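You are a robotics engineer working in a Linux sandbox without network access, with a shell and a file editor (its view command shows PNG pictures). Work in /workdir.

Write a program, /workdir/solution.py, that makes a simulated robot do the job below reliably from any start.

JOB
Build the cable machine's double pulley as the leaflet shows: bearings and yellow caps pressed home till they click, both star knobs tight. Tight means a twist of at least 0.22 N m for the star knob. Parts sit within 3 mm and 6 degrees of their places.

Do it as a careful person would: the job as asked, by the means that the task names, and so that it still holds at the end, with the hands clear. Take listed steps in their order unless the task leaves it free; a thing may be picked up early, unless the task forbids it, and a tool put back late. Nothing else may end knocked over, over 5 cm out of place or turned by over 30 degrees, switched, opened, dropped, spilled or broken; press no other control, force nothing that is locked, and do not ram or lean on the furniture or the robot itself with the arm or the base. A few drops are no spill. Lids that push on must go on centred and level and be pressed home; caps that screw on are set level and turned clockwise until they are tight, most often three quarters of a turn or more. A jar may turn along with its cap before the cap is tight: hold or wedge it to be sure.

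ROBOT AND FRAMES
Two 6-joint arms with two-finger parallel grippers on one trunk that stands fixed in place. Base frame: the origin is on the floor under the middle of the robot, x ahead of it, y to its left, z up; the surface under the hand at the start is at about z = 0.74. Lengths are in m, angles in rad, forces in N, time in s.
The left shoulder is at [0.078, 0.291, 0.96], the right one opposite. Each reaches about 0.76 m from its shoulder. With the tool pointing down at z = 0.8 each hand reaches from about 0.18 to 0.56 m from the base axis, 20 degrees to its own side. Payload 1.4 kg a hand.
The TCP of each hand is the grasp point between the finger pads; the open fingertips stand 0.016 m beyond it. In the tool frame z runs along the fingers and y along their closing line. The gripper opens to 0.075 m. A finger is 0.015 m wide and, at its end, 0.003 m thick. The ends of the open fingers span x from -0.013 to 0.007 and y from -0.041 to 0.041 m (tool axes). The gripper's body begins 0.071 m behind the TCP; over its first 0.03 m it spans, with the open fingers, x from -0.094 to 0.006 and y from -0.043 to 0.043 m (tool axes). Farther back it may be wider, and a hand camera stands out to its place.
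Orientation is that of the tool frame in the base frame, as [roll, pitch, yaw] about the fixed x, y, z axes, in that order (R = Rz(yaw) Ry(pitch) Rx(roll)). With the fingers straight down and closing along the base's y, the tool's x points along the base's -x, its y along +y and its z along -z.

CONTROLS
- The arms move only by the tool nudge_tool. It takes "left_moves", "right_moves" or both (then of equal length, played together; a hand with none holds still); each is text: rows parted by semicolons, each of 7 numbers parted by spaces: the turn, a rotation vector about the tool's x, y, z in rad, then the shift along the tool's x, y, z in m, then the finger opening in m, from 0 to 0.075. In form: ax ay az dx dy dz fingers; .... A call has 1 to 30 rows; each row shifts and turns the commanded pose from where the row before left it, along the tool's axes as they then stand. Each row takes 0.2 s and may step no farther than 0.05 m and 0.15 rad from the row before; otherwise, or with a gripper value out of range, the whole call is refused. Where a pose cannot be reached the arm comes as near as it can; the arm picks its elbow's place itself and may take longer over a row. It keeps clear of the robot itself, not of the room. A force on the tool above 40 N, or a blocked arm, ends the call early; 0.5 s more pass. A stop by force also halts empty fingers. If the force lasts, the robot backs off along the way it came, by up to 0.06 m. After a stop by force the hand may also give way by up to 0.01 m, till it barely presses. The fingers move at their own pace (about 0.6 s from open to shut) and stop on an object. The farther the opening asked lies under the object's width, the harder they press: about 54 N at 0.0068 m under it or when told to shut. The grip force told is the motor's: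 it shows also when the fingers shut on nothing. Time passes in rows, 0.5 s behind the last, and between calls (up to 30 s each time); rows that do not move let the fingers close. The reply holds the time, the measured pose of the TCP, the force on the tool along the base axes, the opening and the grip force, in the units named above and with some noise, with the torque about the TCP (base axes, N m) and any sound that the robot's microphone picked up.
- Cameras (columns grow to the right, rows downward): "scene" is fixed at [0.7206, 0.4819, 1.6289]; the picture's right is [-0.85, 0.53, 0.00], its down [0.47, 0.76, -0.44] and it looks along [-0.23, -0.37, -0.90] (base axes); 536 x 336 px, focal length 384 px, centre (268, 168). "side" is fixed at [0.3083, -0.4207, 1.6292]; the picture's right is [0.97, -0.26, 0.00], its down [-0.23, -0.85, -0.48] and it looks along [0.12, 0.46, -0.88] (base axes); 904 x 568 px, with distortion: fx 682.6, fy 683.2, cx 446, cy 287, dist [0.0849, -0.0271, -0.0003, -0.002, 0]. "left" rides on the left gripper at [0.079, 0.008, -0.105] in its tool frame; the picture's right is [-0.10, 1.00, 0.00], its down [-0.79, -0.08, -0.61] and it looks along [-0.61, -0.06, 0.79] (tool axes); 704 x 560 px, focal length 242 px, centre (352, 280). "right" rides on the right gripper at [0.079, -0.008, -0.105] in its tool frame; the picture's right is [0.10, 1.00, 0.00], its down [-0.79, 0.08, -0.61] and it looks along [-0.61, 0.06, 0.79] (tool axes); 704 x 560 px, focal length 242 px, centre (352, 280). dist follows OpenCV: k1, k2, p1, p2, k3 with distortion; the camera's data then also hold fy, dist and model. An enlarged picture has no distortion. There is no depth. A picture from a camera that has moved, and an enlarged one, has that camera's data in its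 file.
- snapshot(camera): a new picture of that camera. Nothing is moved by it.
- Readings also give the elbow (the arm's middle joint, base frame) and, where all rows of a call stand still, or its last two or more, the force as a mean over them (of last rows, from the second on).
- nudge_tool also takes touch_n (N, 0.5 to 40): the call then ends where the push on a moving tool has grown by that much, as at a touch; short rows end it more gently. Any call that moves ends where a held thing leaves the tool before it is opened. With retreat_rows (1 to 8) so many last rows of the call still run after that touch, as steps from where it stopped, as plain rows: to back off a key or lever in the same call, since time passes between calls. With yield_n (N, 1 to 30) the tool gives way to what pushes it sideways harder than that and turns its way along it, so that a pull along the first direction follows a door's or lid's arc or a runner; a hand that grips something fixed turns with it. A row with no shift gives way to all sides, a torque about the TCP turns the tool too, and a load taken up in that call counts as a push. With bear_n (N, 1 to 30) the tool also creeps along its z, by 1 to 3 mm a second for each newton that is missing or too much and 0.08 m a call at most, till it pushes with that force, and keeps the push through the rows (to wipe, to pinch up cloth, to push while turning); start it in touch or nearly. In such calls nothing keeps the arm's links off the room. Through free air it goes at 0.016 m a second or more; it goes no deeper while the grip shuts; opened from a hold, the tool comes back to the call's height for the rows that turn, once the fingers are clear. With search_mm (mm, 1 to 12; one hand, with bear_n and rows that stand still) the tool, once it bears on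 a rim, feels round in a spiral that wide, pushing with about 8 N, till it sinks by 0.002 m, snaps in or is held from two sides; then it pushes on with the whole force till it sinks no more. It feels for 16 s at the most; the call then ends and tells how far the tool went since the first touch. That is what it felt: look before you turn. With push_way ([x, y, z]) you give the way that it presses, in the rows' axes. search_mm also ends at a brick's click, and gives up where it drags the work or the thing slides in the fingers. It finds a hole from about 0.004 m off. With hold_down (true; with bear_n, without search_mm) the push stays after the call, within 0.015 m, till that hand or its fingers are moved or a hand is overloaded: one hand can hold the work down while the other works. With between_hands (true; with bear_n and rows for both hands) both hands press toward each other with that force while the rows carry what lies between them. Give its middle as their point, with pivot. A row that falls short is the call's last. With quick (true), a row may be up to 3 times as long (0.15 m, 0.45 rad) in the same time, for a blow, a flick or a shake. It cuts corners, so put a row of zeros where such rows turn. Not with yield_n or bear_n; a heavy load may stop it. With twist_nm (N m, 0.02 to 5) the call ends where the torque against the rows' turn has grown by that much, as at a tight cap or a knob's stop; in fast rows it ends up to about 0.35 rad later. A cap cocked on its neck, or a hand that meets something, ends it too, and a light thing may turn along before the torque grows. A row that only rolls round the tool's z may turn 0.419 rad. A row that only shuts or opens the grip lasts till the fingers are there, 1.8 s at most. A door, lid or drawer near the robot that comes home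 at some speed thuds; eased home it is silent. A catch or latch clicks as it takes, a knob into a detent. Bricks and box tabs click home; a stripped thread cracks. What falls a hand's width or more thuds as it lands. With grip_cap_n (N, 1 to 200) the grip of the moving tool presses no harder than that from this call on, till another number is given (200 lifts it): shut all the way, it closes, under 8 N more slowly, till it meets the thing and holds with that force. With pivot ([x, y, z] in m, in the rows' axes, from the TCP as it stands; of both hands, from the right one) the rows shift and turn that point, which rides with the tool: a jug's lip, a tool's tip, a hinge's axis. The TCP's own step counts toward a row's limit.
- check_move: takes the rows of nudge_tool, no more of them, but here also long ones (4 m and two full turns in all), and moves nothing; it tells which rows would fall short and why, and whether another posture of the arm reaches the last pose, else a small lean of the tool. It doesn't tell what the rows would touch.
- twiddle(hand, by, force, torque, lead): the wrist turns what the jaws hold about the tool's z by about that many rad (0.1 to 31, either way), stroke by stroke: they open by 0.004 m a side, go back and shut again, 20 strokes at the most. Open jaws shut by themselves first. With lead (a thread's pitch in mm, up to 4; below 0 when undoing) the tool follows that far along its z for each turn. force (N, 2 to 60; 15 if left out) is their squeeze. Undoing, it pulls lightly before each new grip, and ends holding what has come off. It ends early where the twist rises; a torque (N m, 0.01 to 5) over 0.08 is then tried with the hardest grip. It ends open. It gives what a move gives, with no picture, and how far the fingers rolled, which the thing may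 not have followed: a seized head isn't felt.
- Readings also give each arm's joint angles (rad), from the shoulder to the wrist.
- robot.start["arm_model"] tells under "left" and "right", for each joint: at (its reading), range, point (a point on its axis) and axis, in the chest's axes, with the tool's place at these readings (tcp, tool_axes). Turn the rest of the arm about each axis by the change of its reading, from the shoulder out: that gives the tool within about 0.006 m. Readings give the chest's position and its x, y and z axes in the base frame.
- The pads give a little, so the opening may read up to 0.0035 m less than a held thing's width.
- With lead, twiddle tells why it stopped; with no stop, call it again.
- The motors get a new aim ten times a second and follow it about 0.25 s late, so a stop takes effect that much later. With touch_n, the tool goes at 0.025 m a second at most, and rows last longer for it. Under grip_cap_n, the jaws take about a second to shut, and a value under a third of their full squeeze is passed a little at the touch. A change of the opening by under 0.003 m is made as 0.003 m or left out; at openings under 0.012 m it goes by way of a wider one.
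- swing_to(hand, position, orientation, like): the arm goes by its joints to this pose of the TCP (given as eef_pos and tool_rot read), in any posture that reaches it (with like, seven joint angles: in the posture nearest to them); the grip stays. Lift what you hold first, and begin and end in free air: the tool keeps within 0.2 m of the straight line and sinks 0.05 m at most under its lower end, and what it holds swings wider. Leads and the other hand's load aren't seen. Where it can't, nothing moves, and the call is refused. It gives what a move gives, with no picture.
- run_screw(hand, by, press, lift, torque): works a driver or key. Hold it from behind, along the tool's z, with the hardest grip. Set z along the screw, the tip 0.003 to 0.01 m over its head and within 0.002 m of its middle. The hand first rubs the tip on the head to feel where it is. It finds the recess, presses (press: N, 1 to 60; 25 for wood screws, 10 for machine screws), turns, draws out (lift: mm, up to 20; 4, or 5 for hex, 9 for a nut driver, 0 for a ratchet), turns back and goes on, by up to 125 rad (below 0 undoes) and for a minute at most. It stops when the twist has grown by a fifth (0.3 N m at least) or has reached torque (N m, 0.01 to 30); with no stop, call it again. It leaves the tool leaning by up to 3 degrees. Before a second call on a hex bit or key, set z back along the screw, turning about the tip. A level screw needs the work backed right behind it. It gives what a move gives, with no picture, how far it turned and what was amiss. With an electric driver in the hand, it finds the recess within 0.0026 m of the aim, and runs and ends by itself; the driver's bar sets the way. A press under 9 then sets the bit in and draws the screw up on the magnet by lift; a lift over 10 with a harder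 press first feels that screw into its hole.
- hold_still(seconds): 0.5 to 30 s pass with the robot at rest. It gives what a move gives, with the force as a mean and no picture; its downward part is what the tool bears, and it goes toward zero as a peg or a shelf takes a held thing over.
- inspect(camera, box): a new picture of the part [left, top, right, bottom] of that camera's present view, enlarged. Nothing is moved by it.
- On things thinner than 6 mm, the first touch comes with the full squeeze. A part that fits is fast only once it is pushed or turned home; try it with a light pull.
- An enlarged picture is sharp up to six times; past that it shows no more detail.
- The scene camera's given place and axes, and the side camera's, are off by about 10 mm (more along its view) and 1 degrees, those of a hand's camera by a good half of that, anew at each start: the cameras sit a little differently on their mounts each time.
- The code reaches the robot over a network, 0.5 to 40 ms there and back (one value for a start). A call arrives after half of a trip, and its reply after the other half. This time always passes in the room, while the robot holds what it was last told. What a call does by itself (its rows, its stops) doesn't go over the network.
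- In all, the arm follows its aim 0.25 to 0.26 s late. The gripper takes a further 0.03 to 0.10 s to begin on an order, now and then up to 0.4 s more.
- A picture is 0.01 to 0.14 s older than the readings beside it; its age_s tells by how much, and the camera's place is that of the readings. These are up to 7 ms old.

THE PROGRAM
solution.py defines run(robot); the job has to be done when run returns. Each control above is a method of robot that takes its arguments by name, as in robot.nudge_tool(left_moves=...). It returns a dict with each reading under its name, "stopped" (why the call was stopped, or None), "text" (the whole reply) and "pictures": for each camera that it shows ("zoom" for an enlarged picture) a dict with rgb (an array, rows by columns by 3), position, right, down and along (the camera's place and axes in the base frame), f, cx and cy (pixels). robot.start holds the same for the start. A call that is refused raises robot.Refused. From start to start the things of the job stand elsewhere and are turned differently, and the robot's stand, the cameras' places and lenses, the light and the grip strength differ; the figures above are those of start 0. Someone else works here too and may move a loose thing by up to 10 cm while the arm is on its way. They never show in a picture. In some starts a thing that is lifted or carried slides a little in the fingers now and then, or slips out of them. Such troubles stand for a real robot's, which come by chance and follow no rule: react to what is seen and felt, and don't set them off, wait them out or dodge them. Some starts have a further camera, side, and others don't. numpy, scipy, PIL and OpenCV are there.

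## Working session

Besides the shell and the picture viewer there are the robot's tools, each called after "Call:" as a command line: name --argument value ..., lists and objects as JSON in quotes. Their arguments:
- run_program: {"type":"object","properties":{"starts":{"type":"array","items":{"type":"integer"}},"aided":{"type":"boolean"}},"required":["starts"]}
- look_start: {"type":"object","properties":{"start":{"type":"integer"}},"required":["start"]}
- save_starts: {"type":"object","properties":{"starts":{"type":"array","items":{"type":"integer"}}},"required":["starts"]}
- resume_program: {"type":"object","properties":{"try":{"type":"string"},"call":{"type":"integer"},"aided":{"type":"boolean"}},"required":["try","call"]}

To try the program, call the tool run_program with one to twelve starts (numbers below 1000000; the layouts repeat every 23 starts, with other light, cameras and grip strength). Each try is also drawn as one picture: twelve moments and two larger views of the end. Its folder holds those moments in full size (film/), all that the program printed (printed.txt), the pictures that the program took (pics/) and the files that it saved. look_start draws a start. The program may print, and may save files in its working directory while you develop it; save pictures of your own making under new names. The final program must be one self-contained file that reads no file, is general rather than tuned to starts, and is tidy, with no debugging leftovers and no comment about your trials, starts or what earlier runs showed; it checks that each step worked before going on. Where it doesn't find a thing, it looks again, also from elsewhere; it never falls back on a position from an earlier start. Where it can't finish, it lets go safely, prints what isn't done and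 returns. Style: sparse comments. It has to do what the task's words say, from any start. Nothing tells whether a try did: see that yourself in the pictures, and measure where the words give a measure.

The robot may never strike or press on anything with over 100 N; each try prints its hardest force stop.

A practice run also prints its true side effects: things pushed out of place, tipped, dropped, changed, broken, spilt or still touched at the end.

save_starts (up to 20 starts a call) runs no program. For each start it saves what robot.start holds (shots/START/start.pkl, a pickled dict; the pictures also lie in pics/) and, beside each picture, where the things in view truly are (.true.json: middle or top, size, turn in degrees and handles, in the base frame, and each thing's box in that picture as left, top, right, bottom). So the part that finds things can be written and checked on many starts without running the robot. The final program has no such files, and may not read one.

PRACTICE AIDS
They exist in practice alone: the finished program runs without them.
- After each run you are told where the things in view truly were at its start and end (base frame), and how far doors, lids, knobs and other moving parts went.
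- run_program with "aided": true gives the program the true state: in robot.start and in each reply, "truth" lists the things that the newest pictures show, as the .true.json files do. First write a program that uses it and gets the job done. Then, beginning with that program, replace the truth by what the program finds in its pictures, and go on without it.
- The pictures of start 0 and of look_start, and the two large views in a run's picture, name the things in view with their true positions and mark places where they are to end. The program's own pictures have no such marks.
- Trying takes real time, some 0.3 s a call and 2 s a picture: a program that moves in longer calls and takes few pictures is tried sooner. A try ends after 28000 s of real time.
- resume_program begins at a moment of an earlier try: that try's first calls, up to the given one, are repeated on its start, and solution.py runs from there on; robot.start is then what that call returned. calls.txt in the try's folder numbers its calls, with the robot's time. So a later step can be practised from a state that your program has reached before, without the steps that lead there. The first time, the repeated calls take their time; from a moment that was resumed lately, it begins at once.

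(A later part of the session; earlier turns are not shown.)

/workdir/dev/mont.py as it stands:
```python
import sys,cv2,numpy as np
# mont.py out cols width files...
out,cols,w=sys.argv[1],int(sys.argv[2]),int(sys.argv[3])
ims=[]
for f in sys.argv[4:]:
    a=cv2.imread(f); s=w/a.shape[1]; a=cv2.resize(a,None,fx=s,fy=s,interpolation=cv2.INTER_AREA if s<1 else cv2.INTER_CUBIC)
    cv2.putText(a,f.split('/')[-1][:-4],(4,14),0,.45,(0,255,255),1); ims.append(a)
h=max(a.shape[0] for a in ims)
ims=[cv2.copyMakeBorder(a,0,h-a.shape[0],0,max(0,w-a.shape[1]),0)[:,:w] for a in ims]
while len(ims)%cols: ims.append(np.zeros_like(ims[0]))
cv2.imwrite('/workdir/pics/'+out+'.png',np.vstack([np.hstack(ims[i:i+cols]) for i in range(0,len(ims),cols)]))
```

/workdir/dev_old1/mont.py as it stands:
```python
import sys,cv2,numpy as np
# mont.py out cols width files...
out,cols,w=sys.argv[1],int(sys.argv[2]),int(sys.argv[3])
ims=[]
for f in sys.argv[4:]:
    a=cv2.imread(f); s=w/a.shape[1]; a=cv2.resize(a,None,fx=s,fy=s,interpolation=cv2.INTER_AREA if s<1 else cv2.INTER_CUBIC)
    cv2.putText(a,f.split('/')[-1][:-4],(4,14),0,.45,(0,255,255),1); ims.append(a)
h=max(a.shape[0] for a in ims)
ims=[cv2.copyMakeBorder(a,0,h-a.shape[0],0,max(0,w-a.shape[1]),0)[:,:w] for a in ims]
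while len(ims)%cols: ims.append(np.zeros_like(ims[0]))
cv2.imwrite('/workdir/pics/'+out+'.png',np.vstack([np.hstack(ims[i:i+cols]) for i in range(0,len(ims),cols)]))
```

```bash
cd /workdir/dev; sed -n 421,840p p5_job.py
```

```text
        self.let_go(arm)
        if thing is not self.plate:
            self.loose.append(thing)
        self.lift(arm)

    def free_places(self, thing, yaws, room):
        """Poses on the table at which the thing would have room on all sides."""
        others = cKDTree(self.obstacles(thing)[:, :2])
        outline = np.unique(thing.kind.points * [1, 1, 0], axis=0)[::3]
        for x in np.arange(-0.01, 0.62, 0.025):
            for y in np.arange(-0.8, 0.81, 0.025):
                for yaw in yaws if off_deck(np.array([x, y])) > 0.06 else ():
                    P = apply(on_table(x, y, yaw), outline)
                    if self.ground.margin(P) > 0.025 and others.query(P[:, :2])[0].min() > room:
                        yield on_table(x, y, yaw)

    def carry(self, thing, grasps, places):
        """Moves a thing to the first of the places that one of the grasps can serve; gives the arm that did it."""
        obstacles = self.obstacles(thing)
        for T in places:
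            turns = (0, np.pi) if thing.kind in (PLATE, COVER) else np.radians(np.arange(0, 360, 20))
            options = [(cost + grasp.cost(obstacles, T @ pose(rz(yaw))), i, yaw)
                       for i, (cost, grasp) in enumerate(grasps) for yaw in turns]
            cost, i, yaw = min(options, default=(np.inf, 0, 0))
            if cost < np.inf:
                self.pick(grasps[i][1])
                self.put_down(grasps[i][1].arm, T @ pose(rz(yaw)))
                return grasps[i][1].arm
        raise Failed(f'there is no way to move the {thing.kind.name}')

    def bring(self, thing, workers):
        """Puts a thing down where one of the workers can take it well."""
        grasps = sum((self.grasps(arm, thing, FAR_TILTS)[:4] for arm in self.arms), [])
        is_cover = thing.kind is COVER
        obstacles = self.obstacles(thing)

        def effort(T):
            stretch = min(abs(norm((T[:3, 3] - SHOULDER[arm.side])[:2]) - 0.43) for arm in workers)
            return stretch + 0.3 * norm(T[:3, 3] - thing.T[:3, 3])

        def handy(T):
            return any(Grasp(arm, thing, yaw, WORK_TILTS[0]).cost(obstacles, T) < 0.8 for arm in workers
                       for yaw in ((0, np.pi) if is_cover else [bearing_from(arm.side, T[:3, 3])]))

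        places = sorted(self.free_places(thing, np.radians(np.arange(0, 180, 22.5)) if is_cover else [0], 0.03), key=effort)
        self.carry(thing, grasps, filter(handy, places))

    def set_aside(self, arm):
        """Puts the load down on a free place nearby."""
        self.lift(arm)
        held, obstacles = arm.tool() @ arm.in_hand, self.obstacles(arm.load)
        places = self.free_places(arm.load, heading(held) + np.radians([0, -30, 30, -60, 60]), 0.03)
        for T in sorted(places, key=lambda T: norm(change(T, held) * [0, 0, 0.1, 1, 1, 0])):
            goal = T @ inv(arm.in_hand)
            if all(arm.solve(shifted(goal, h * UP), 0.1) is not None for h in (0, 0.1)) and clearance(goal, arm.width + 0.012, obstacles) > 0.012:
                return self.put_down(arm, T)
        raise Failed(f'there is no place for the {arm.load.kind.name}')

    def free_hands(self):
        """Lets go of whatever is held, safely, and lifts the hands clear."""
        for arm in self.arms:
            if arm.load and not arm.holds():
                arm.load, arm.weight = None, 0.0
            if arm.load and self.fresh:
                self.let_go(arm)
            elif arm.load:
                self.set_aside(arm)
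            self.lift(arm)

    # ------------------------------------------------------------ the work place

    @staticmethod
    def serves(arm, T):
        """Whether an arm can work on all posts of the plate at T."""
        def fits(x, yaw, height):
            tool = gripping(apply(T, [x, 0, height]), heading(T) + yaw, WORK_TILTS[0])
            return arm.solve(tool, 0.15) is not None and deck_room(tool) > 0.008
        return any(all(fits(x, yaw, height) for x in POSTS[::2] for height in (0.1, 0.005)) for yaw in (0, np.pi))

    def set_up(self):
        """Stands the axle plate where the arms can best work on it."""
        if self.mounted or self.threading or all(self.serves(arm, self.plate.T) for arm in self.arms):
            return
        reach = {arm: [norm((thing.T[:3, 3] - SHOULDER[arm.side])[:2]) < 0.56 for thing in self.loose] for arm in self.arms}

        def effort(T):
            workers = [arm for arm in self.arms if norm((T[:3, 3] - SHOULDER[arm.side])[:2]) < 0.53 and self.serves(arm, T)]
            if not workers:
                return np.inf
            far = np.sum(~np.any([reach[arm] for arm in workers], axis=0))
            stretch = max(abs(norm((T[:3, 3] - SHOULDER[arm.side])[:2]) - 0.38) for arm in workers)
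            return far + 10 * stretch + 2 * norm(T[:3, 3] - self.plate.T[:3, 3]) + 20 * max(0.0, 0.13 - off_deck(T[:3, 3]))

        places = [(effort(T), T) for T in self.free_places(self.plate, np.radians(np.arange(0, 180, 15)), 0.022)]
        log('stations', len(places), sorted(round(e, 2) for e, _ in places)[:5], 'now', effort(self.plate.T))
        places = sorted((place for place in places if place[0] < effort(self.plate.T) - 1), key=lambda place: place[0])
        if places:
            grasps = sum((self.grasps(arm, self.plate, FAR_TILTS)[:12] for arm in self.arms), [])
            self.see_plate(self.carry(self.plate, grasps, (T for _, T in places)), doubt=0.02)

    # ------------------------------------------------------------ mounting

    def post_yaw(self, arm, kind, x, seat, tilt):
        """The best heading of the hand at a post, from the plate's long axis, as (cost, yaw)."""
        heights = seat + kind.grip_height, AXLE_TOP + kind.grip_height + 0.02
        openings = kind.width, min(OPEN, kind.width + 0.012)
        obstacles, options = self.obstacles(), [(np.inf, 0)]
        local = apply(inv(self.plate.T), obstacles) - [x, 0, 0]
        obstacles = obstacles[(norm(local[:, :2]) > (kind.radius + 0.001 if self.fresh else 0.006)) & (local[:, 2] > heights[0] + (0.01 if kind is BEARING else 0.002))]
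        for swing in (0,) if kind is COVER else np.radians([0, -8, 8, -16, 16, -25, 25, -40, 40, -55, 55, -70, 70, 90]):
            for yaw in (swing, swing + np.pi):
                poses = [gripping(apply(self.plate.T, [x, 0, h]), heading(self.plate.T) + yaw, tilt) for h in heights]
                joints = [arm.solve(T, 0.08) for T in poses]
                if all(q is not None for q in joints):
                    room = min(clearance(T, opening, obstacles) for T in poses for opening in openings)
                    if room > 0.002:
                        cost = 0.3 * abs(joints[0][5]) + 0.5 * abs(swing) + (abs(swing) > 0.5) + 100 * max(0.0, 0.012 - room)
                        options.append((cost + 0.5 * self.whim(), yaw))
        return min(options)

    def fetch(self, kind, x, seat):
        """Picks up a part of this kind with an arm that can mount it."""
        for _ in range(4):
            at_post = {(arm, tilt): self.post_yaw(arm, kind, x, seat, tilt)[0] for arm in self.arms for tilt in WORK_TILTS}
            workers = [arm for arm in self.arms if at_post[arm, WORK_TILTS[0]] < np.inf]
            things = [thing for thing in self.loose if thing.kind is kind]
            if not workers or not things:
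                break
            options = [(cost + at_post[arm, grasp.tilt] + 0.1 * self.parked(arm), grasp) for arm in workers
                       for thing in things for cost, grasp in self.grasps(arm, thing, WORK_TILTS, True)]
            cost, grasp = min(options, key=lambda option: option[0], default=(np.inf, None))
            if cost < np.inf:
                self.pick(grasp)
                return grasp.arm
            self.bring(min(things, key=lambda thing: norm(thing.T[:3, 3] - self.plate.T[:3, 3])), workers)
        raise Failed(f'no {kind.name} can be fetched')

    def over_post(self, arm, place, yaw):
        """The tool pose that holds the load upright with its underside at a place on the plate."""
        R = facing(heading(self.plate.T) + yaw, np.arcsin(-arm.in_hand[0, 2]))
        R = turn(np.cross(R @ arm.in_hand[:3, 2], self.plate.T[:3, 2])) @ R
        if arm.load.kind is COVER:
            R = rz(wrap(heading(self.plate.T) - heading(R @ arm.in_hand[:3, :3]), np.pi)) @ R
        return pose(R, apply(self.plate.T, place) - R @ arm.in_hand[:3, 3])

    def base(self, arm):
        """The load's underside in the plate's axes."""
        return apply(inv(self.plate.T) @ arm.tool(), arm.in_hand[:3, 3])

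    def align(self, arm, top, offset, yaw, aside):
        """Poises the load just over the top of a post. The cover hides the posts, so it comes in from the side."""
        is_cover, gap, point = arm.load.kind is COVER, 2.5 * MM, arm.in_hand[:3, 3]
        if is_cover:
            arm.follow(arm.straight(self.over_post(arm, top + aside + 0.012 * UP, yaw), 0.01))
            arm.follow(arm.straight(self.over_post(arm, top + 0.8 * aside + 0.008 * UP, yaw), 0.005))
            self.see_plate(arm, None, 1.4)
            arm.follow(arm.straight(self.over_post(arm, top + 0.007 * UP, yaw), 0.01))
        arm.follow(arm.straight(arm.tool(arm.poised(self.over_post(arm, top + offset, yaw), gap + 0.001)), 0.008))
        for _ in range(3):
            if not is_cover:
                self.see_plate(arm, apply(self.plate.T, top - 0.015 * UP))
            before = apply(arm.tool(), point)
            arm.trim(self.over_post(arm, top + offset, yaw), point, gap, (0.4 * MM, 1.5 * MM, 0.006 if is_cover else 1))
            if is_cover or norm(apply(arm.tool(), point) - before) < 0.002:
                break
        log('aligned', f1(offset), f1(arm.miss(self.over_post(arm, top + offset, yaw), point, gap)[0]), f1(self.base(arm) - top))

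    def enter(self, arm, top):
        """Lowers the poised load and feels for the post; tells whether it has gone on."""
        arm.dip(self.base(arm)[2] - top[2] + 0.0045)
        log('dipped', f1(self.base(arm) - top))
        for sway in (0.006, 0.016, 0.028):
            if self.base(arm)[2] > top[2] - 0.0035 and norm((self.base(arm) - top)[:2]) < 0.004:
                arm.feel(0.005, sway, 0.03 * (arm.load.kind is COVER))
                log('felt', f1(self.base(arm) - top), arm.wrench[3:])
        return self.base(arm)[2] < top[2] - 0.0035 and norm((self.base(arm) - top)[:2]) < 0.0055

    def thread(self, arm, x, seat):
        """Lowers the load over the post at x; gives the hand's heading."""
        kind = arm.load.kind
        self.lift(arm)
        self.see_load(arm, 0.7 * MM)
        cost, yaw = self.post_yaw(arm, kind, x, seat, np.arcsin(-arm.in_hand[0, 2]))
        log('THREAD', kind.name, x, 'cost %.2f yaw %.0f' % (cost, np.degrees(yaw)), f1(arm.in_hand[:3, 3]), f1(arm.in_hand[:3, 2]))
        if cost == np.inf:
            raise Failed(f'the {kind.name} lies badly in the fingers')
        top = np.array([x, 0, AXLE_TOP if x in AXLES or kind is COVER else POST_TOP])
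        aside = np.array([0, 0.055 * np.sign(self.plate.T[0, 1]), 0]) * (kind is COVER)
        self.threading = True
        self.travel(arm, self.over_post(arm, top + aside + 0.025 * UP, yaw))
        view = self.see_plate(arm, apply(self.plate.T, top - 0.02 * UP), 1.6 if kind is COVER else 2.2)
        self.see_load(arm)
        if kind is not COVER:
            top = self.see_post(view, x)
        way = 0
        for probe in ((0, 0), (1.5, 0), (0, 0), (-1.5, 0), (0, 1.8), (0, -1.8), (3, 0)):
            self.align(arm, top, rz(yaw) @ [way * probe[0], probe[1], -0.4] * MM, yaw, aside)
            if self.enter(arm, top):
                break
            # A part that seems to be stopped above the post is farther from the camera than it looks.
            high = self.base(arm)[2] - top[2]
            way = way or (-1 if high > 0 else 1)
            log('blocked', f1(self.base(arm) - top))
            arm.follow(arm.straight(shifted(arm.tool(), (0.008 + max(0.0, -high)) * UP), 0.004), free=False)
            self.see_load(arm)
        else:
            raise Failed(f'the {kind.name} does not go on its post')
        self.fresh = [Thing(kind, pose(p=(x, 0, seat)))]
        self.sink(arm, top, seat, yaw)
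        return yaw

    def sink(self, arm, top, seat, yaw):
        """Slides the load down its post as far as it goes freely, and leaves it there."""
        kind = arm.load.kind
        while True:
            height = self.base(arm)[2]
            goal = max(seat - 0.002, height - (0.007 if kind in (KNOB, CAP) or height > top[2] - 0.008 else 0.02))
            arm.follow(arm.straight(self.over_post(arm, [*top[:2], goal], yaw), 0.005), free=False)
            log('sunk', f1(self.base(arm) - [*top[:2], seat]), arm.wrench[3:])
            if kind not in (KNOB, CAP) and seat + 0.005 < self.base(arm)[2] > height - 0.002:
                arm.feel(0.005, 0.016, 0.04 * (kind is COVER))
                log('felt', f1(self.base(arm) - [*top[:2], seat]), arm.wrench[3:])
            if self.base(arm)[2] < seat + 0.0015 or self.base(arm)[2] > height - 0.002:
                break
        self.calibration.plate_moved(self.plate.T, 0.002, 0.02)
        self.let_go(arm)
        self.lift(arm)

    def hover(self, kind, x, seat):
        """Brings an empty hand over a post; gives the arm and its heading."""
        options = [(*self.post_yaw(arm, kind, x, seat, WORK_TILTS[0]), arm) for arm in self.arms]
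        cost, yaw, arm = min(options, key=lambda option: option[0] + 0.3 * self.parked(option[2]))
        if cost == np.inf:
            raise Failed(f'no arm reaches the post of the {kind.name}')
        if not arm.calibrated:
            self.calibrate(arm)
        self.travel(arm, gripping(apply(self.plate.T, [x, 0, 0.09]), heading(self.plate.T) + yaw, WORK_TILTS[0]), min(OPEN, kind.width + 0.012))
        return arm, yaw

    def push_down(self, arm, x, seat, yaw):
        """Takes hold of a part that is stuck on its post and works it down."""
        part = self.stack()[-1]
        grasp = Grasp(arm, part, yaw, WORK_TILTS[0])
        arm.follow(arm.straight(grasp.tool(grasp.over)), grasp.gape)
        self.straddle(grasp)
        self.grip(grasp)
        self.sink(arm, np.array([x, 0, AXLE_TOP]), seat, yaw)

    def clicked(self):
        return sum(arm.clicks for arm in self.arms) > self.clicks

    def press(self, arm, x, yaw):
        """Presses the part on a post down with the fingertips till it clicks."""
        part = self.fresh[0]
        top = part.T[2, 3] + part.kind.height

        def at(height):
            return gripping(apply(self.plate.T, [x, 0, height]), heading(self.plate.T) + yaw, WORK_TILTS[0], 0)

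        arm.follow(arm.straight(at(max(top + 0.01, AXLE_TOP + 0.005))), 0.019 if part.kind is BEARING else 0.0)
        self.see_plate(arm, apply(self.plate.T, [x, 0, 0.04]))
        if part.kind is BEARING:
            arm.trim(at(AXLE_TOP + 0.005), TIP, 0, (1.5 * MM, 4 * MM, 1))
        arm.follow(arm.straight(arm.tool(arm.poised(at(top), 0.004)), 0.008))
        arm.trim(at(top), TIP, 0.004, (0.7 * MM, 2 * MM, 1))
        arm.dip(apply(arm.tool(), TIP)[2] - apply(at(top), TIP)[2] + 0.002)
        try:
            for force in (8, 15, 21, 26, 30, 33):
                arm.bear(force)
                log('press', force, f1(apply(inv(self.plate.T) @ arm.tool(), TIP) - [x, 0, top]), arm.wrench[3:], self.clicked())
                if self.clicked():
                    break
        except Stopped:
            pass
        arm.relax()
        self.lift(arm)

    # ------------------------------------------------------------ tightening the knobs

    def best_stroke(self, x):
        """The arm and tilt with the widest range of headings round the axle at x, and that range."""
        place = apply(self.plate.T, [x, 0, 0.044 + KNOB.grip_height])
        obstacles = self.obstacles()
        obstacles = obstacles[(obstacles[:, 2] > TABLE + 0.06) & (norm(obstacles[:, :2] - place[:2]) > 0.03)]
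        options = []
        for arm in self.arms:
            for tilt in np.radians([6, 12, 20, 27]):
                low = None
                for yaw in bearing_from(arm.side, place) + np.radians(np.arange(-120, 121, 5)):
                    poses = [gripping(place + h * UP, yaw, tilt) for h in (0, 0.04)]
                    if all(arm.solve(T, 0.1) is not None and clearance(T, 0.056, obstacles) > 0.005 for T in poses):
                        low = yaw if low is None else low
                        options.append((min(yaw - low, 3.3) - 0.4 * self.parked(arm) - 0.1 * abs(ik(arm.side, poses[0])[5]), arm, tilt, low, yaw))
                    else:
                        low = None
        _, arm, tilt, low, high = max(options, key=lambda option: option[0], default=(0, None, 0, 0, 0))
        if high - low < LOBE + 0.1:
            raise Failed('no arm can turn the star knob')
        return arm, tilt, low, high

    def twist(self, arm, x, angle, force):
        """Turns the knob in the hand clockwise about its axle while bearing on it."""
        axle, T = pose(p=apply(self.plate.T, [x, 0, 0])), arm.tool()
        path = [arm.need(axle @ pose(rz(-a)) @ inv(axle) @ T) for a in np.linspace(0, angle, 3 + int(angle / 0.085))[1:]]
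        aims = [aim + arm.effort(q, -force * UP) for aim, q in zip(arm.leading(path)[0], path)]
        arm.play(aims + [aims[-1]] * 2)
        return -change(arm.tool(), T)[2]

    def screw(self, x, seat):
        """Turns the knob on the axle at x down, stroke by stroke, till it is tight."""
        arm, tilt, low, high = self.best_stroke(x)
        log('SCREW', arm.side, np.degrees([tilt, low, high]))
        if not arm.calibrated:
            self.calibrate(arm)
        twist, snug, firm, now = 0.0, 0.0, 0.0, None

        def tight():
            return twist >= TIGHT or firm > 0.25

        for _ in range(70):
            knob = self.stack()[-1]
            start = high - (high - heading(knob.T)) % LOBE
            grasp = Grasp(arm, knob, start - heading(knob.T), tilt)
            if now is None:
                self.travel(arm, grasp.tool(grasp.over + 0.005), 0.056)
            else:
                arm.follow([arm.need(gripping(knob.T[:3, 3] + UP * (grasp.height + MM), yaw, tilt))
                            for yaw in np.linspace(now, start, 3 + int(abs(start - now) / 0.12))[1:]])
            proud = self.height_on_post(arm, KNOB, x, seat)
            knob.T = self.stack()[-1].T
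            grasp.yaw = start - heading(knob.T) - wrap(start - heading(knob.T), LOBE)
            if now is None:
                self.straddle(grasp)
            else:
                arm.trim(grasp.tool(MM), TIP, 0, (0.8 * MM, 2 * MM, 1))
            self.grip(grasp)
            now = start
            while now > low + 0.05 and not tight() and snug < 1.3:
                angle, force = (0.11, 20) if twist > 0.1 else (0.2, 12) if proud < 1.5 * MM else (0.6, 4)
                angle = min(angle, now - low)
                turned = self.twist(arm, x, angle, force)
                now, proud = now - turned, proud - PITCH * turned / (2 * np.pi)
                arm.torques.append(arm.wrench[2])
                twist = arm.wrench[2] - min(0.16, np.median(arm.torques))
                snug, firm = (snug + turned) * (twist > 0.1), firm + turned * (twist > 0.8 * TIGHT)
                log('  twist %.3f of %.3f: %.2f' % (turned, angle, twist), arm.wrench, f1(self.base(arm) - [x, 0, seat]))
            self.let_go(arm, 0.018)
            left = arm.tool() @ arm.in_hand
            self.plate.T = shifted(self.plate.T, (left[:3, 3] - apply(self.plate.T, [x, 0, 0])) * [1, 1, 0])
            self.calibration.plate_moved(self.plate.T, 0.003, 0.03)
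            self.fresh = [Thing(KNOB, pose(rz(heading(left) - heading(self.plate.T)), (x, 0, seat + max(0.0, proud))))]
            if tight() or snug >= 1.3:
                break
        self.lift(arm)
        if not tight() or self.height_on_post(arm, KNOB, x, seat) > 1.5 * MM:
            raise Failed('the star knob is not tight')

    # ------------------------------------------------------------ the steps

    def mount(self, kind, x, seat):
        """Does one step of the leaflet, or the rest of it."""
        proud = None
        if self.threading:
            arm, yaw = self.hover(kind, x, seat)
            proud = self.see_mounted(arm, kind, x, seat)
        if proud is None:
            self.threading = False
            arm = self.fetch(kind, x, seat)
            yaw = self.thread(arm, x, seat)
            proud = self.height_on_post(arm, kind, x, seat)
        if kind is KNOB:
            self.screw(x, seat)
        elif kind in (BEARING, CAP):
            for _ in range(2):
                if not self.clicked():
                    self.press(arm, x, yaw)
                    proud = self.height_on_post(arm, kind, x, seat)
            if proud > (2.5 * MM if self.clicked() else 0.5 * MM):
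                self.clicks = sum(arm.clicks for arm in self.arms)
                raise Failed(f'the {kind.name} has not clicked home')
        elif proud > 3 * MM:
            self.push_down(arm, x, seat, yaw)
            if self.height_on_post(arm, kind, x, seat) > 3 * MM:
                raise Failed(f'the {kind.name} is stuck on its post')
        self.mounted.append(Thing(kind, pose(self.fresh[0].T[:3, :3], (x, 0, seat))))
        self.fresh, self.threading, self.clicks = [], False, sum(arm.clicks for arm in self.arms)

    def build(self):
        self.free_hands()
        self.survey()
        self.set_up()
        for step in STEPS[len(self.mounted):]:
            checkpoint(self)
            self.mount(*step)

    def finish(self):
        self.free_hands()
        for arm in self.arms:
            self.park(arm)


def work(job, robot):
    while len(job.mounted) < len(STEPS) and job.setbacks[len(job.mounted)] < 6:
        try:
            job.build()
        except (Failed, robot.Refused) as reason:
            log('FAILED', reason, [f.name for f in traceback.extract_tb(reason.__traceback__)][2:])
            job.setbacks[len(job.mounted)] += 1
    try:
        job.finish()
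    except (Failed, robot.Refused) as reason:
        print('The hands are not parked:', reason)
    left = Counter(kind.name for kind, _, _ in STEPS[len(job.mounted):])
    print('Not mounted: ' + ', '.join(f'{n} x {name}' for name, n in left.items()) if left else 'The double pulley is built.')
```

```bash
cd /workdir; ls runs | tail -15; ls runs/020_start27 | grep -v '^v[0-9]' | head -40; grep -n "FAILED\|CRASH\|blocked\|thud\|SURVEY\|PICK cover\|PUT\|stations" runs/020_start27/out.txt | cut -c1-220 | head -60
```

```text
019_start7
019_start8
019_start9
020_start0
020_start1
020_start11
020_start25
020_start26
020_start27
020_start30
020_start31
020_start33
020_start5
020_start6
020_start9
calls.txt
cp0050.pkl
cp0079.pkl
cp0110.pkl
cp0145.pkl
cp0187.pkl
cp0220.pkl
cp0267.pkl
cp0326.pkl
cp0362.pkl
cp0422.pkl
cp0452.pkl
cp0502.pkl
cp0566.pkl
cp0627.pkl
cp0667.pkl
cp0723.pkl
cp1019.pkl
cp1034.pkl
cp1088.pkl
cp1102.pkl
cp1156.pkl
cp1170.pkl
film
film.png
log.pkl
out.txt
pics
printed.txt
solution.py
34:30/8 SURVEY 0 {}
35:30/8 stations 2515 [np.float64(5.9), np.float64(6.03), np.float64(6.11), np.float64(6.11), np.float64(6.11)] now 8.983645058893538
42:42/10 PUT axle plate [290.0 -25.0 740.0] -1.3089969389957472
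124:161/38 FAILED the sheave is not seen in the hand ['mount', 'thread', 'see_load']
125:161/38 PUT sheave [390.0 -75.0 740.0] -1.8388543963203734
151:181/40 SURVEY 0 {'cover plate': 1}
156:187/41 SURVEY 1 {}
270:376/79 PUT spacer [465.0 150.0 740.0] 0.0
346:525/109 PUT sleeve [465.0 -150.0 740.0] -0.3490658503988658
370:566/116 PICK cover plate left yaw 1 tilt 28 [581.7 54.7 754.0]
377:593/118 PUT cover plate [465.0 175.0 740.0] -0.7853981633974485
379:600/118 PICK cover plate left yaw -45 tilt 20 [464.9 175.9 740.0]
387:613/121    ! heard: thud | stopped in row 6 (left hand): the held thing left the tool; the commanded pose is now the measured one
388:613/121 FAILED stopped in row 6 (left hand): the held thing left the tool; the commanded pose is now the measured one ['mount', 'thread', 'travel', 'cross', 'follow', '_logged', 'play']
403:627/123 SURVEY 0 {}
407:630/124 PICK cover plate left yaw -48 tilt 24 [430.2 84.2 740.0]
428:670/132 FAILED the star knob is not where it was ['mount', 'fetch', 'pick', 'measure', 'see_thing']
434:685/134 SURVEY 0 {'star knob': 1, 'cap': 1}
436:691/135 SURVEY 1 {'star knob': 1, 'cap': 1}
440:699/136 SURVEY 2 {'star knob': 1, 'cap': 1}
441:707/137 SURVEY 3 {'star knob': 1, 'cap': 1}
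443:715/138 SURVEY 4 {'star knob': 1, 'cap': 1}
447:723/139 SURVEY 5 {'star knob': 1, 'cap': 1}
630:1019/160 FAILED no star knob can be fetched ['mount', 'fetch']
639:1034/162 SURVEY 0 {}
643:1039/163 FAILED the star knob is not where it was ['mount', 'fetch', 'pick', 'measure', 'see_thing']
649:1054/165 SURVEY 0 {'star knob': 1, 'cap': 1}
651:1060/166 SURVEY 1 {'star knob': 1, 'cap': 1}
657:1068/167 SURVEY 2 {'star knob': 1, 'cap': 1}
658:1076/168 SURVEY 3 {'star knob': 1, 'cap': 1}
664:1082/169 SURVEY 4 {'star knob': 1, 'cap': 1}
667:1088/170 SURVEY 5 {'star knob': 1, 'cap': 1}
669:1088/170 FAILED no star knob can be fetched ['mount', 'fetch']
678:1102/172 SURVEY 0 {}
682:1107/173 FAILED the star knob is not where it was ['mount', 'fetch', 'pick', 'measure', 'see_thing']
688:1122/175 SURVEY 0 {'star knob': 1, 'cap': 1}
690:1128/176 SURVEY 1 {'star knob': 1, 'cap': 1}
694:1136/177 SURVEY 2 {'star knob': 1, 'cap': 1}
695:1144/178 SURVEY 3 {'star knob': 1, 'cap': 1}
701:1150/179 SURVEY 4 {'star knob': 1, 'cap': 1}
704:1156/180 SURVEY 5 {'star knob': 1, 'cap': 1}
706:1156/180 FAILED no star knob can be fetched ['mount', 'fetch']
715:1170/182 SURVEY 0 {}
719:1175/183 FAILED the star knob is not where it was ['mount', 'fetch', 'pick', 'measure', 'see_thing']
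```

```bash
cd /workdir; grep -n "FAILED\|CRASH\|blocked\|thud\|SURVEY\|PICK\|PUT\|stations" runs/020_start31/out.txt | cut -c1-220 | head -70; cat dev/sh.py; cat dev/lib.py
```

```text
6:13/1 SURVEY 0 {'spacer': 4, 'sheave': 2, 'bearing': 2, 'sleeve': 1, 'cover plate': 1, 'star knob': 1, 'cap': 2}
35:34/7 SURVEY 1 {'spacer': 2, 'bearing': 1, 'cap': 1}
44:55/13 SURVEY 2 {'bearing': 1}
46:63/14 SURVEY 3 {}
47:63/14 stations 137 [np.float64(8.79), np.float64(8.97), np.float64(8.97), np.float64(8.97), np.float64(9.04)] now inf
48:63/14 PICK axle plate right yaw 7 tilt 20 [411.1 26.1 740.2]
54:74/16 PUT axle plate [440.0 -350.0 740.0] 0.2617993877991494
58:82/17 PICK spacer right yaw 30 tilt 20 [436.2 -132.1 740.0]
79:116/24 PICK spacer right yaw 45 tilt 20 [460.1 98.3 740.0]
84:145/26 FAILED the spacer is not between the fingers ['mount', 'fetch', 'pick', 'grip']
93:161/28 SURVEY 0 {'spacer': 3, 'sheave': 2, 'bearing': 2, 'sleeve': 1, 'cover plate': 1, 'cap': 2}
110:167/29 SURVEY 1 {'spacer': 1, 'sheave': 1, 'bearing': 1}
113:173/30 SURVEY 2 {'sheave': 1, 'bearing': 1}
116:181/31 SURVEY 3 {}
118:181/31 PICK spacer right yaw 45 tilt 20 [449.7 92.4 740.0]
140:219/38 PICK sheave left yaw -15 tilt 28 [477.7 194.1 740.0]
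147:233/40 PUT sheave [365.0 -175.0 740.0] -0.6981317007977321
149:240/40 PICK sheave right yaw 20 tilt 20 [365.5 -173.2 740.0]
170:273/47 PICK sheave left yaw 0 tilt 20 [582.4 251.8 740.0]
176:286/49 PUT sheave [365.0 -175.0 740.0] -1.0471975511965976
178:294/49 PICK sheave right yaw 30 tilt 20 [364.0 -172.3 740.0]
200:339/57 PICK bearing right yaw 15 tilt 20 [548.5 -51.8 740.0]
230:393/66 PICK bearing left yaw 15 tilt 20 [524.7 414.7 740.0]
236:410/68 PUT bearing [390.0 -150.0 740.0] -1.0471975511965976
238:418/68 PICK bearing right yaw 30 tilt 20 [391.8 -148.4 740.0]
267:466/77 PICK spacer right yaw 90 tilt 27 [247.2 235.7 740.0]
286:506/84 PICK spacer left yaw -15 tilt 43 [657.8 98.9 740.0]
292:521/86 PUT spacer [415.0 -150.0 740.0] -0.6981317007977321
294:528/86 PICK spacer right yaw 20 tilt 20 [416.8 -147.7 740.0]
315:580/94 PICK sleeve right yaw -15 tilt 20 [519.9 -409.1 740.0]
337:621/102 PICK sleeve right yaw -15 tilt 20 [549.2 -370.5 740.0]
339:624/103 FAILED the sleeve is not where it was ['mount', 'fetch', 'pick', 'measure', 'see_thing']
346:639/105 SURVEY 0 {'sleeve': 1, 'cover plate': 1, 'star knob': 1, 'cap': 2}
357:645/106 SURVEY 1 {}
359:645/106 PICK sleeve right yaw 0 tilt 27 [643.8 -225.7 740.0]
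381:678/113 PICK sleeve right yaw 45 tilt 54 [598.3 157.6 740.0]
384:695/115 FAILED the right arm does not reach ['mount', 'fetch', 'bring', 'carry', 'pick', 'straddle', 'poised', 'need']
389:711/117 SURVEY 0 {'sleeve': 1, 'cover plate': 1, 'star knob': 2, 'cap': 2}
398:717/118 SURVEY 1 {}
400:717/118 PICK sleeve right yaw 45 tilt 54 [598.3 156.8 740.0]
403:732/120 FAILED the right arm does not reach ['mount', 'fetch', 'bring', 'carry', 'pick', 'straddle', 'poised', 'need']
408:748/122 SURVEY 0 {'sleeve': 1, 'cover plate': 1, 'star knob': 1, 'cap': 2}
417:754/123 SURVEY 1 {}
419:754/123 PICK sleeve right yaw 30 tilt 54 [598.6 156.3 740.0]
423:767/125 FAILED the right arm does not reach ['mount', 'fetch', 'bring', 'carry', 'pick', 'straddle', 'trim', 'pulse', '_logged', 'play']
424:767/125 FAILED the right arm does not reach ['free_hands', 'lift', 'straight', 'need']
425:767/125 FAILED the right arm does not reach ['free_hands', 'lift', 'straight', 'need']
426:767/125 FAILED the right arm does not reach ['free_hands', 'lift', 'straight', 'need']
from lib import *
# sh.py run_start cols width n n n : draws the last (or best) fit of each shape in these pictures
run=sys.argv[1];L=pickle.load(open(f'/workdir/runs/{run}/log.pkl','rb'))
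KINDS={k.name:k for k in(SPACER,SHEAVE,BEARING,SLEEVE,KNOB,CAP,COVER,PLATE)}
def load(n,L=L,run=run):
    p=L['PICS'][n];v=View(dict(rgb=cv2.imread(f'/workdir/runs/{run}/v{n:03d}.jpg')[:,:,::-1],f=p['f'],cx=p['centre'][0]+.5,cy=p['centre'][1]+.5),p['T']);return v,p
def setup(v,f):
    v.T=f['cam'];v.hand=f['hand'];v.screens=[(T,KINDS[k].solids) for T,k in f['screens'] if k]
if __name__=='__main__':
  out=[]
  for a in sys.argv[4:]:
    n=int(a.rstrip('r'));v,p=load(n);im=np.clip(v.rgb[:,:,::-1]*(110/max(v.rgb.mean(),60)),0,255).astype(np.uint8).copy();best={}
    for f in p['fits']:
        if f['shape'] not in best or f['quality']>best[f['shape']]['quality']: best[f['shape']]=f
    for k,f in best.items():
        shape=assembly(*[[Thing(KINDS[n],T) for n,T in g] for g in f['parts']]) if k=='assembly' else globals().get(k) if k!='shape' else None
        if shape and a[-1]!='r': setup(v,f);draw(v,shape,f['T'],im=im)
    cv2.imwrite(f'/tmp/{n}.png',im);out.append(f'/tmp/{n}.png')
  os.system('python3 /workdir/dev/mont.py m %s %s %s'%(sys.argv[2],sys.argv[3],' '.join(out)))
import pickle,glob,json,sys,time
for _f in ('p1_core','p2_vision','p3_arm','p4_table','p5_job'):
    import os
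    if os.path.exists(f'/workdir/dev/{_f}.py'): exec(compile(open(f'/workdir/dev/{_f}.py').read(),_f,'exec'))
np.set_printoptions(precision=4,suppress=True,linewidth=170)
def draw(v,shape,T,name=None,crop=False,im=None):
    im=np.ascontiguousarray(v.rgb[:,:,::-1]).copy() if im is None else im
    P,u,n,c=v.edges(shape,T)
    if len(P):
        at,s=v.peaks(u,n,c,3);ok=((s>.3)&(np.abs(at)<max(1,.0002*v.scale(T[:3,3])))).any(1)
        for p,w in zip(u,ok): cv2.circle(im,tuple(np.int32(p*16)),14,(0,255,0) if w else (255,0,255),-1,cv2.LINE_AA,4)
        if crop:
            c=u.mean(0);r=int(np.abs(u-c).max()*1.3)+5;im=cv2.getRectSubPix(im,(2*r,2*r),tuple(c))
    if name: cv2.imwrite(name,im)
    return im
def f1(v,k=1e3): return '['+' '.join('%.1f'%x for x in np.ravel(v)*k)+']'
VERB=[0]
def log(*a):
    if VERB[0]: print(*a)
KINDS={k.name:k for k in(SPACER,SHEAVE,BEARING,SLEEVE,KNOB,CAP,COVER,PLATE)}
def pic(run,n,L=None):
    L=L or pickle.load(open(f'/workdir/runs/{run}/log.pkl','rb'))
    p=L['PICS'][n];return View(dict(rgb=cv2.imread(f'/workdir/runs/{run}/v{n:03d}.jpg')[:,:,::-1],f=p['f'],cx=p['centre'][0]+.5,cy=p['centre'][1]+.5),p['T']),p
```

```bash
cd /workdir/dev; sed -n 366,436p ../runs/020_start27/out.txt | cut -c1-200; python3 sh.py 020_start27 3 600 117 118 119 120r 122r 131r
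```

```text
562/115 sunk [-0.1 -1.4 1.5] [ 0.9 -0.3  2.6]
566/116 plate right q 0.77 n 223 [-2.4 -1.2 -3.0 -0.1 -0.8 0.6]
566/116 mounted sleeve q 0.55 n 51 [0.2 -1.1 0.7] [3.6 -4.1 1000.0]
566/116 CHECKPOINT 11 sim 878 real 1114 cpu 50
566/116 PICK cover plate left yaw 1 tilt 28 [581.7 54.7 754.0]
573/117 thing cover plate q 0.81 n 206 [2.2 -6.5 -2.6 2.3 -4.4 -1.0] [584.0 50.4 753.0]
575/118 thing cover plate q 0.79 n 196 [-1.4 1.8 -2.1 -0.9 -1.3 -0.3] [583.1 49.1 752.7]
589/118 short [3.9]
590/118 short [3.3]
591/118 at [1.0 -3.5 1.1]
593/118 grip w 69.8 f 57
593/118 PUT cover plate [465.0 175.0 740.0] -0.7853981633974485
597/118 down [464.9 175.9 738.6] w 69.8
600/118 PICK cover plate left yaw -45 tilt 20 [464.9 175.9 740.0]
603/119 thing cover plate q 0.95 n 191 [10.0 7.4 -3.4 0.1 0.0 -2.0] [465.0 175.9 738.0]
605/120 thing cover plate q 0.87 n 180 [-1.0 -3.9 -0.0 -0.9 -0.2 0.1] [464.1 175.7 738.0]
608/120 short [1.0]
608/120 at [-3.1 -0.2 1.0]
610/120 grip w 55.8 f 56
612/121 load cover plate q 0.70 n 140 [-3.5 -1.1 2.3 -0.6 -0.1 0.2] w 55.8
612/121 THREAD cover plate 0.0 cost 0.13 yaw 0 [3.1 -0.1 18.4] [-350.5 -7.0 -936.5]
613/121    ! heard: thud | stopped in row 6 (left hand): the held thing left the tool; the commanded pose is now the measured one
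613/121 FAILED stopped in row 6 (left hand): the held thing left the tool; the commanded pose is now the measured one ['mount', 'thread', 'travel', 'cross', 'follow', '_logged', 'play']
624/122    slab [441.6 76.7] r 0.40 q 0.24 n 91
624/122    slab [290.3 -27.5] r 0.17 q 0.57 n 206
624/122    slab [267.6 51.7] r 0.13 q 0.31 n 113
624/122    slab [299.2 -59.0] r 0.13 q 0.31 n 114
627/123 plate right q 0.71 n 254 [-1.0 -1.2 -25.0 5.0 5.9 -0.8]
627/123    slab [435.1 83.8] r 0.43 q 1.00 n 265
627/123    slab [744.9 71.3] r 0.16 q 0.15 n 37
627/123    slab [753.2 212.0] r 0.15 q 0.13 n 32
627/123    slab [751.2 169.6] r 0.14 q 0.14 n 36
627/123    cand cap [362.5 18.1] r 0.54 q 0.60 n 55
627/123    cand cap [471.9 -239.0] r 0.54 q 0.66 n 61
627/123    cand cap [499.2 -179.5] r 0.51 q 0.66 n 61
627/123    cand star knob [347.0 35.1] r 0.68 q 0.73 n 81
627/123    cand star knob [603.4 -79.6] r 0.55 q 0.76 n 83
627/123 SURVEY 0 {}
627/123 CHECKPOINT 11 sim 979 real 1203 cpu 58
630/124 plate right q 0.70 n 164 [0.9 0.9 -3.7 -3.0 0.2 1.0]
630/124 mounted cover plate q 0.10 n 25 [-0.2 1.6 20.8] [-0.2 1.3 1000.0]
630/124 PICK cover plate left yaw -48 tilt 24 [430.2 84.2 740.0]
636/125 thing cover plate q 0.91 n 186 [6.8 6.5 -25.3 -7.8 -9.7 -1.5] [422.5 74.5 738.5]
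638/126 thing cover plate q 0.88 n 184 [-2.2 -3.8 -0.3 -0.8 -0.7 0.1] [421.6 73.8 738.6]
643/126 short [0.8]
643/126 at [-3.1 0.7 0.8]
645/126 grip w 55.7 f 56
647/127 load cover plate q 0.71 n 146 [-3.8 -1.7 4.2 -0.5 -0.0 -0.0] w 55.7
647/127 THREAD cover plate 0.0 cost 0.21 yaw 0 [3.6 -0.0 18.2] [-408.7 -7.6 -912.6]
649/128 plate left q 0.66 n 145 [0.3 -0.0 -4.0 -2.9 -5.2 -0.0]
650/129 load cover plate q 0.79 n 162 [3.5 0.0 -2.2 0.1 0.0 -0.1] w 55.7
653/130 plate left q 0.75 n 125 [-0.3 -1.1 -4.3 -1.0 -0.6 0.4]
659/130 aligned [0.0 0.0 -0.4] [-0.0 0.4 0.1 -0.1] [1.2 0.3 2.0]
660/130 dipped [-0.6 -0.5 -3.0]
661/130 felt [-1.1 -1.0 -7.2] [-0.5  0.2 -3. ]
662/130 sunk [1.1 -0.1 7.1] [ 0.4 -1.3 -3.7]
663/130 sunk [0.9 -0.3 0.3] [-1.2  2.5 -2.4]
667/131 plate left q 0.79 n 170 [0.0 1.2 0.7 -0.6 0.0 -0.1]
667/131 mounted cover plate q 0.97 n 140 [0.1 0.6 0.9] [1.1 -2.7 1000.0]
667/131 CHECKPOINT 12 sim 1047 real 1286 cpu 60
667/131 PICK star knob left yaw -16 tilt 20 [347.0 35.1 740.0]
670/132 thing star knob q 0.45 n 49 [-0.2 -0.1 -13.8 -7.9 -8.8 1.4] [339.0 26.2 741.4]
670/132 FAILED the star knob is not where it was ['mount', 'fetch', 'pick', 'measure', 'see_thing']
682/133    slab [295.7 -21.0] r 0.38 q 0.44 n 200
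685/134 plate right q 0.62 n 305 [1.3 -13.4 11.9 8.2 6.3 -1.4]
685/134    cand cap [472.6 -238.3] r 0.54 q 0.65 n 60
685/134    cand cap [499.2 -179.5] r 0.51 q 0.65 n 60
685/134    cand star knob [603.3 -79.6] r 0.56 q 0.68 n 74
685/134 SURVEY 0 {'star knob': 1, 'cap': 1}
691/135    cand star knob [569.7 -5.0] r 0.18 q 0.44 n 51
691/135 SURVEY 1 {'star knob': 1, 'cap': 1}
```

View /workdir/pics/m.png

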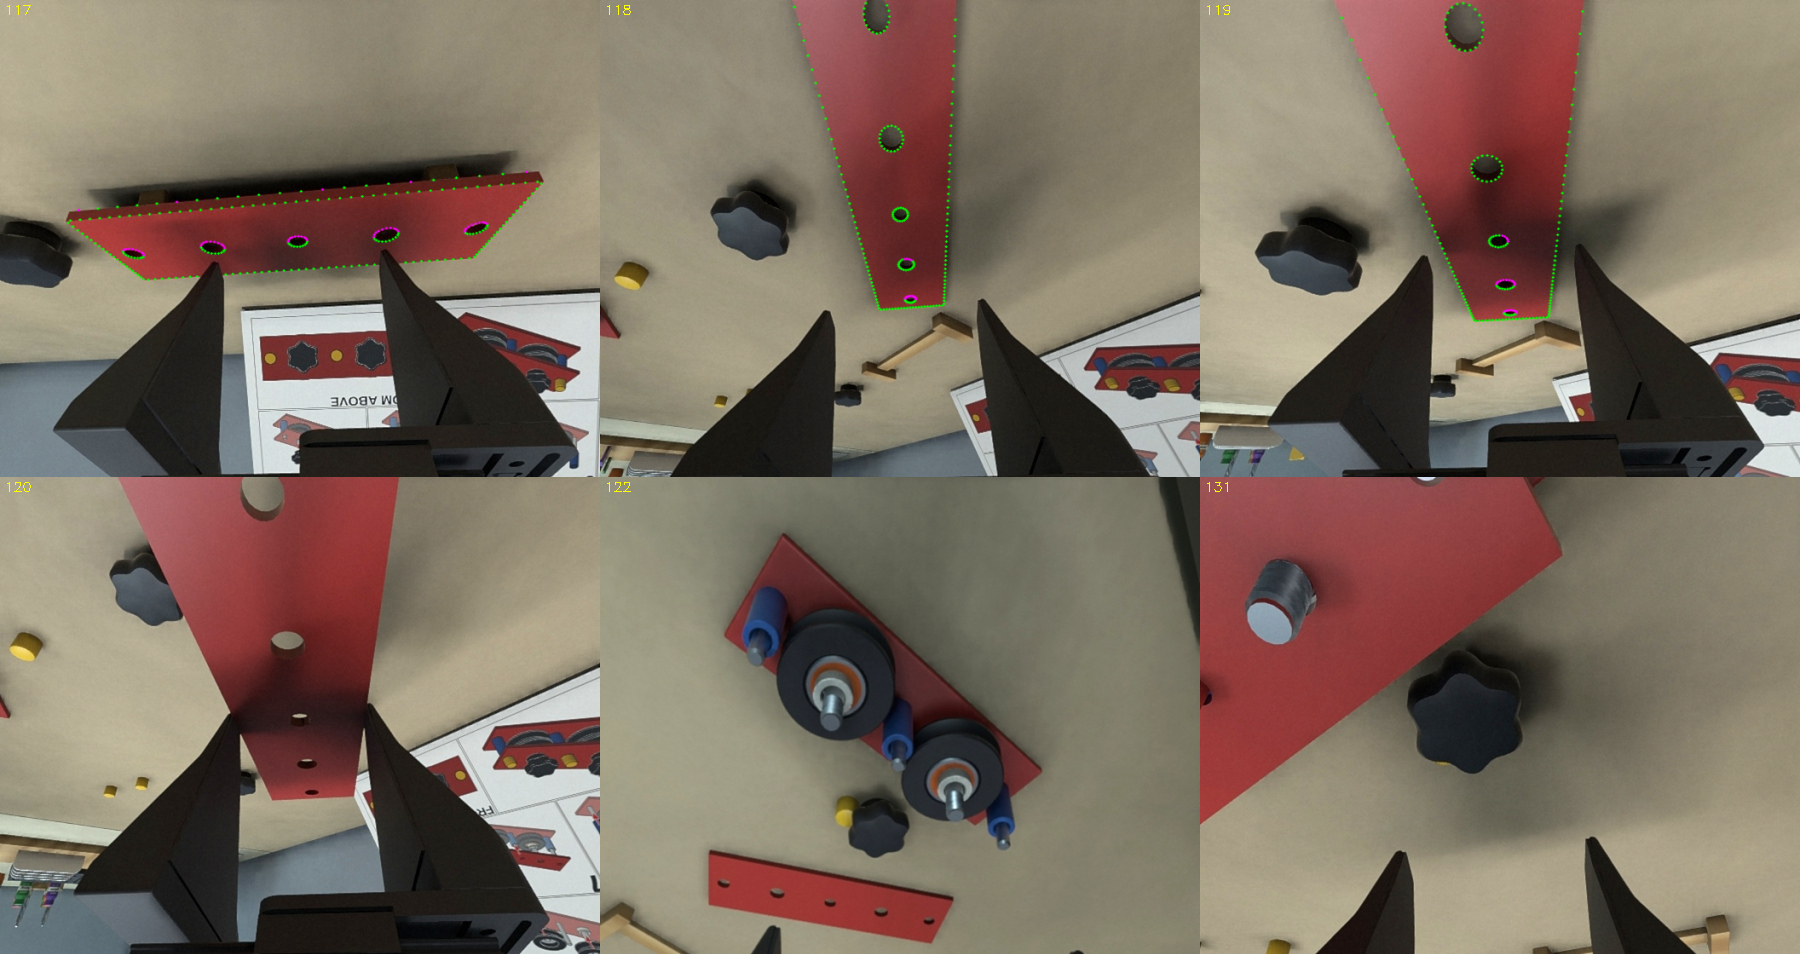

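```bash
cd /workdir/dev; sed -n 636,668p ../runs/020_start27/out.txt | cut -c1-200; python3 sh.py 020_start27 3 600 131 162 172 134r 135r 136r; tail -30 ../runs/020_start27/printed.txt | cut -c1-250
```

```text
1034/162    cand cap [499.2 -179.5] r 0.51 q 0.67 n 62
1034/162    cand star knob [347.0 35.1] r 0.65 q 0.72 n 80
1034/162    cand star knob [97.0 695.0] r 0.19 q 0.45 n 55
1034/162 SURVEY 0 {}
1034/162 CHECKPOINT 13 sim 1666 real 2664 cpu 88
1034/162 PICK star knob left yaw -16 tilt 20 [347.0 35.1 740.0]
1039/163 thing star knob q 0.46 n 46 [-0.2 -0.6 -7.9 -7.7 -8.4 1.5] [339.3 26.6 741.5]
1039/163 FAILED the star knob is not where it was ['mount', 'fetch', 'pick', 'measure', 'see_thing']
1051/164    slab [293.7 -25.6] r 0.30 q 0.43 n 188
1051/164    slab [305.0 -64.2] r 0.30 q 0.20 n 86
1054/165 plate right q 0.68 n 320 [-0.8 -0.2 -1.8 0.3 -0.5 0.0]
1054/165    cand cap [472.6 -238.3] r 0.55 q 0.67 n 62
1054/165    cand cap [499.1 -179.5] r 0.51 q 0.65 n 60
1054/165 SURVEY 0 {'star knob': 1, 'cap': 1}
1060/166    cand star knob [568.6 -3.9] r 0.17 q 0.46 n 53
1060/166 SURVEY 1 {'star knob': 1, 'cap': 1}
1068/167    cand cap [484.3 -186.1] r 0.57 q 0.43 n 40
1068/167    cand cap [570.1 111.8] r 0.11 q 0.42 n 31
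1068/167    cand cap [596.0 111.5] r 0.10 q 0.41 n 29
1068/167    cand star knob [574.9 84.2] r 0.66 q 0.57 n 13
1068/167    cand star knob [567.5 2.7] r 0.19 q 0.44 n 51
1068/167 SURVEY 2 {'star knob': 1, 'cap': 1}
1076/168 SURVEY 3 {'star knob': 1, 'cap': 1}
1082/169    cand cap [453.8 -236.5] r 0.73 q 0.45 n 41
1082/169    cand cap [538.8 -802.4] r 0.12 q 0.42 n 39
1082/169    cand cap [531.7 -742.5] r 0.12 q 0.40 n 37
1082/169    cand cap [396.0 -773.5] r 0.11 q 0.53 n 23
1082/169    cand cap [544.7 -862.7] r 0.10 q 0.52 n 48
1082/169 SURVEY 4 {'star knob': 1, 'cap': 1}
1088/170    cand cap [476.0 -173.8] r 0.67 q 0.41 n 38
1088/170    cand cap [558.0 118.5] r 0.12 q 0.45 n 42
1088/170 SURVEY 5 {'star knob': 1, 'cap': 1}
1088/170 CHECKPOINT 13 sim 1738 real 2737 cpu 101
Not mounted: 1 x star knob, 3 x cap
```

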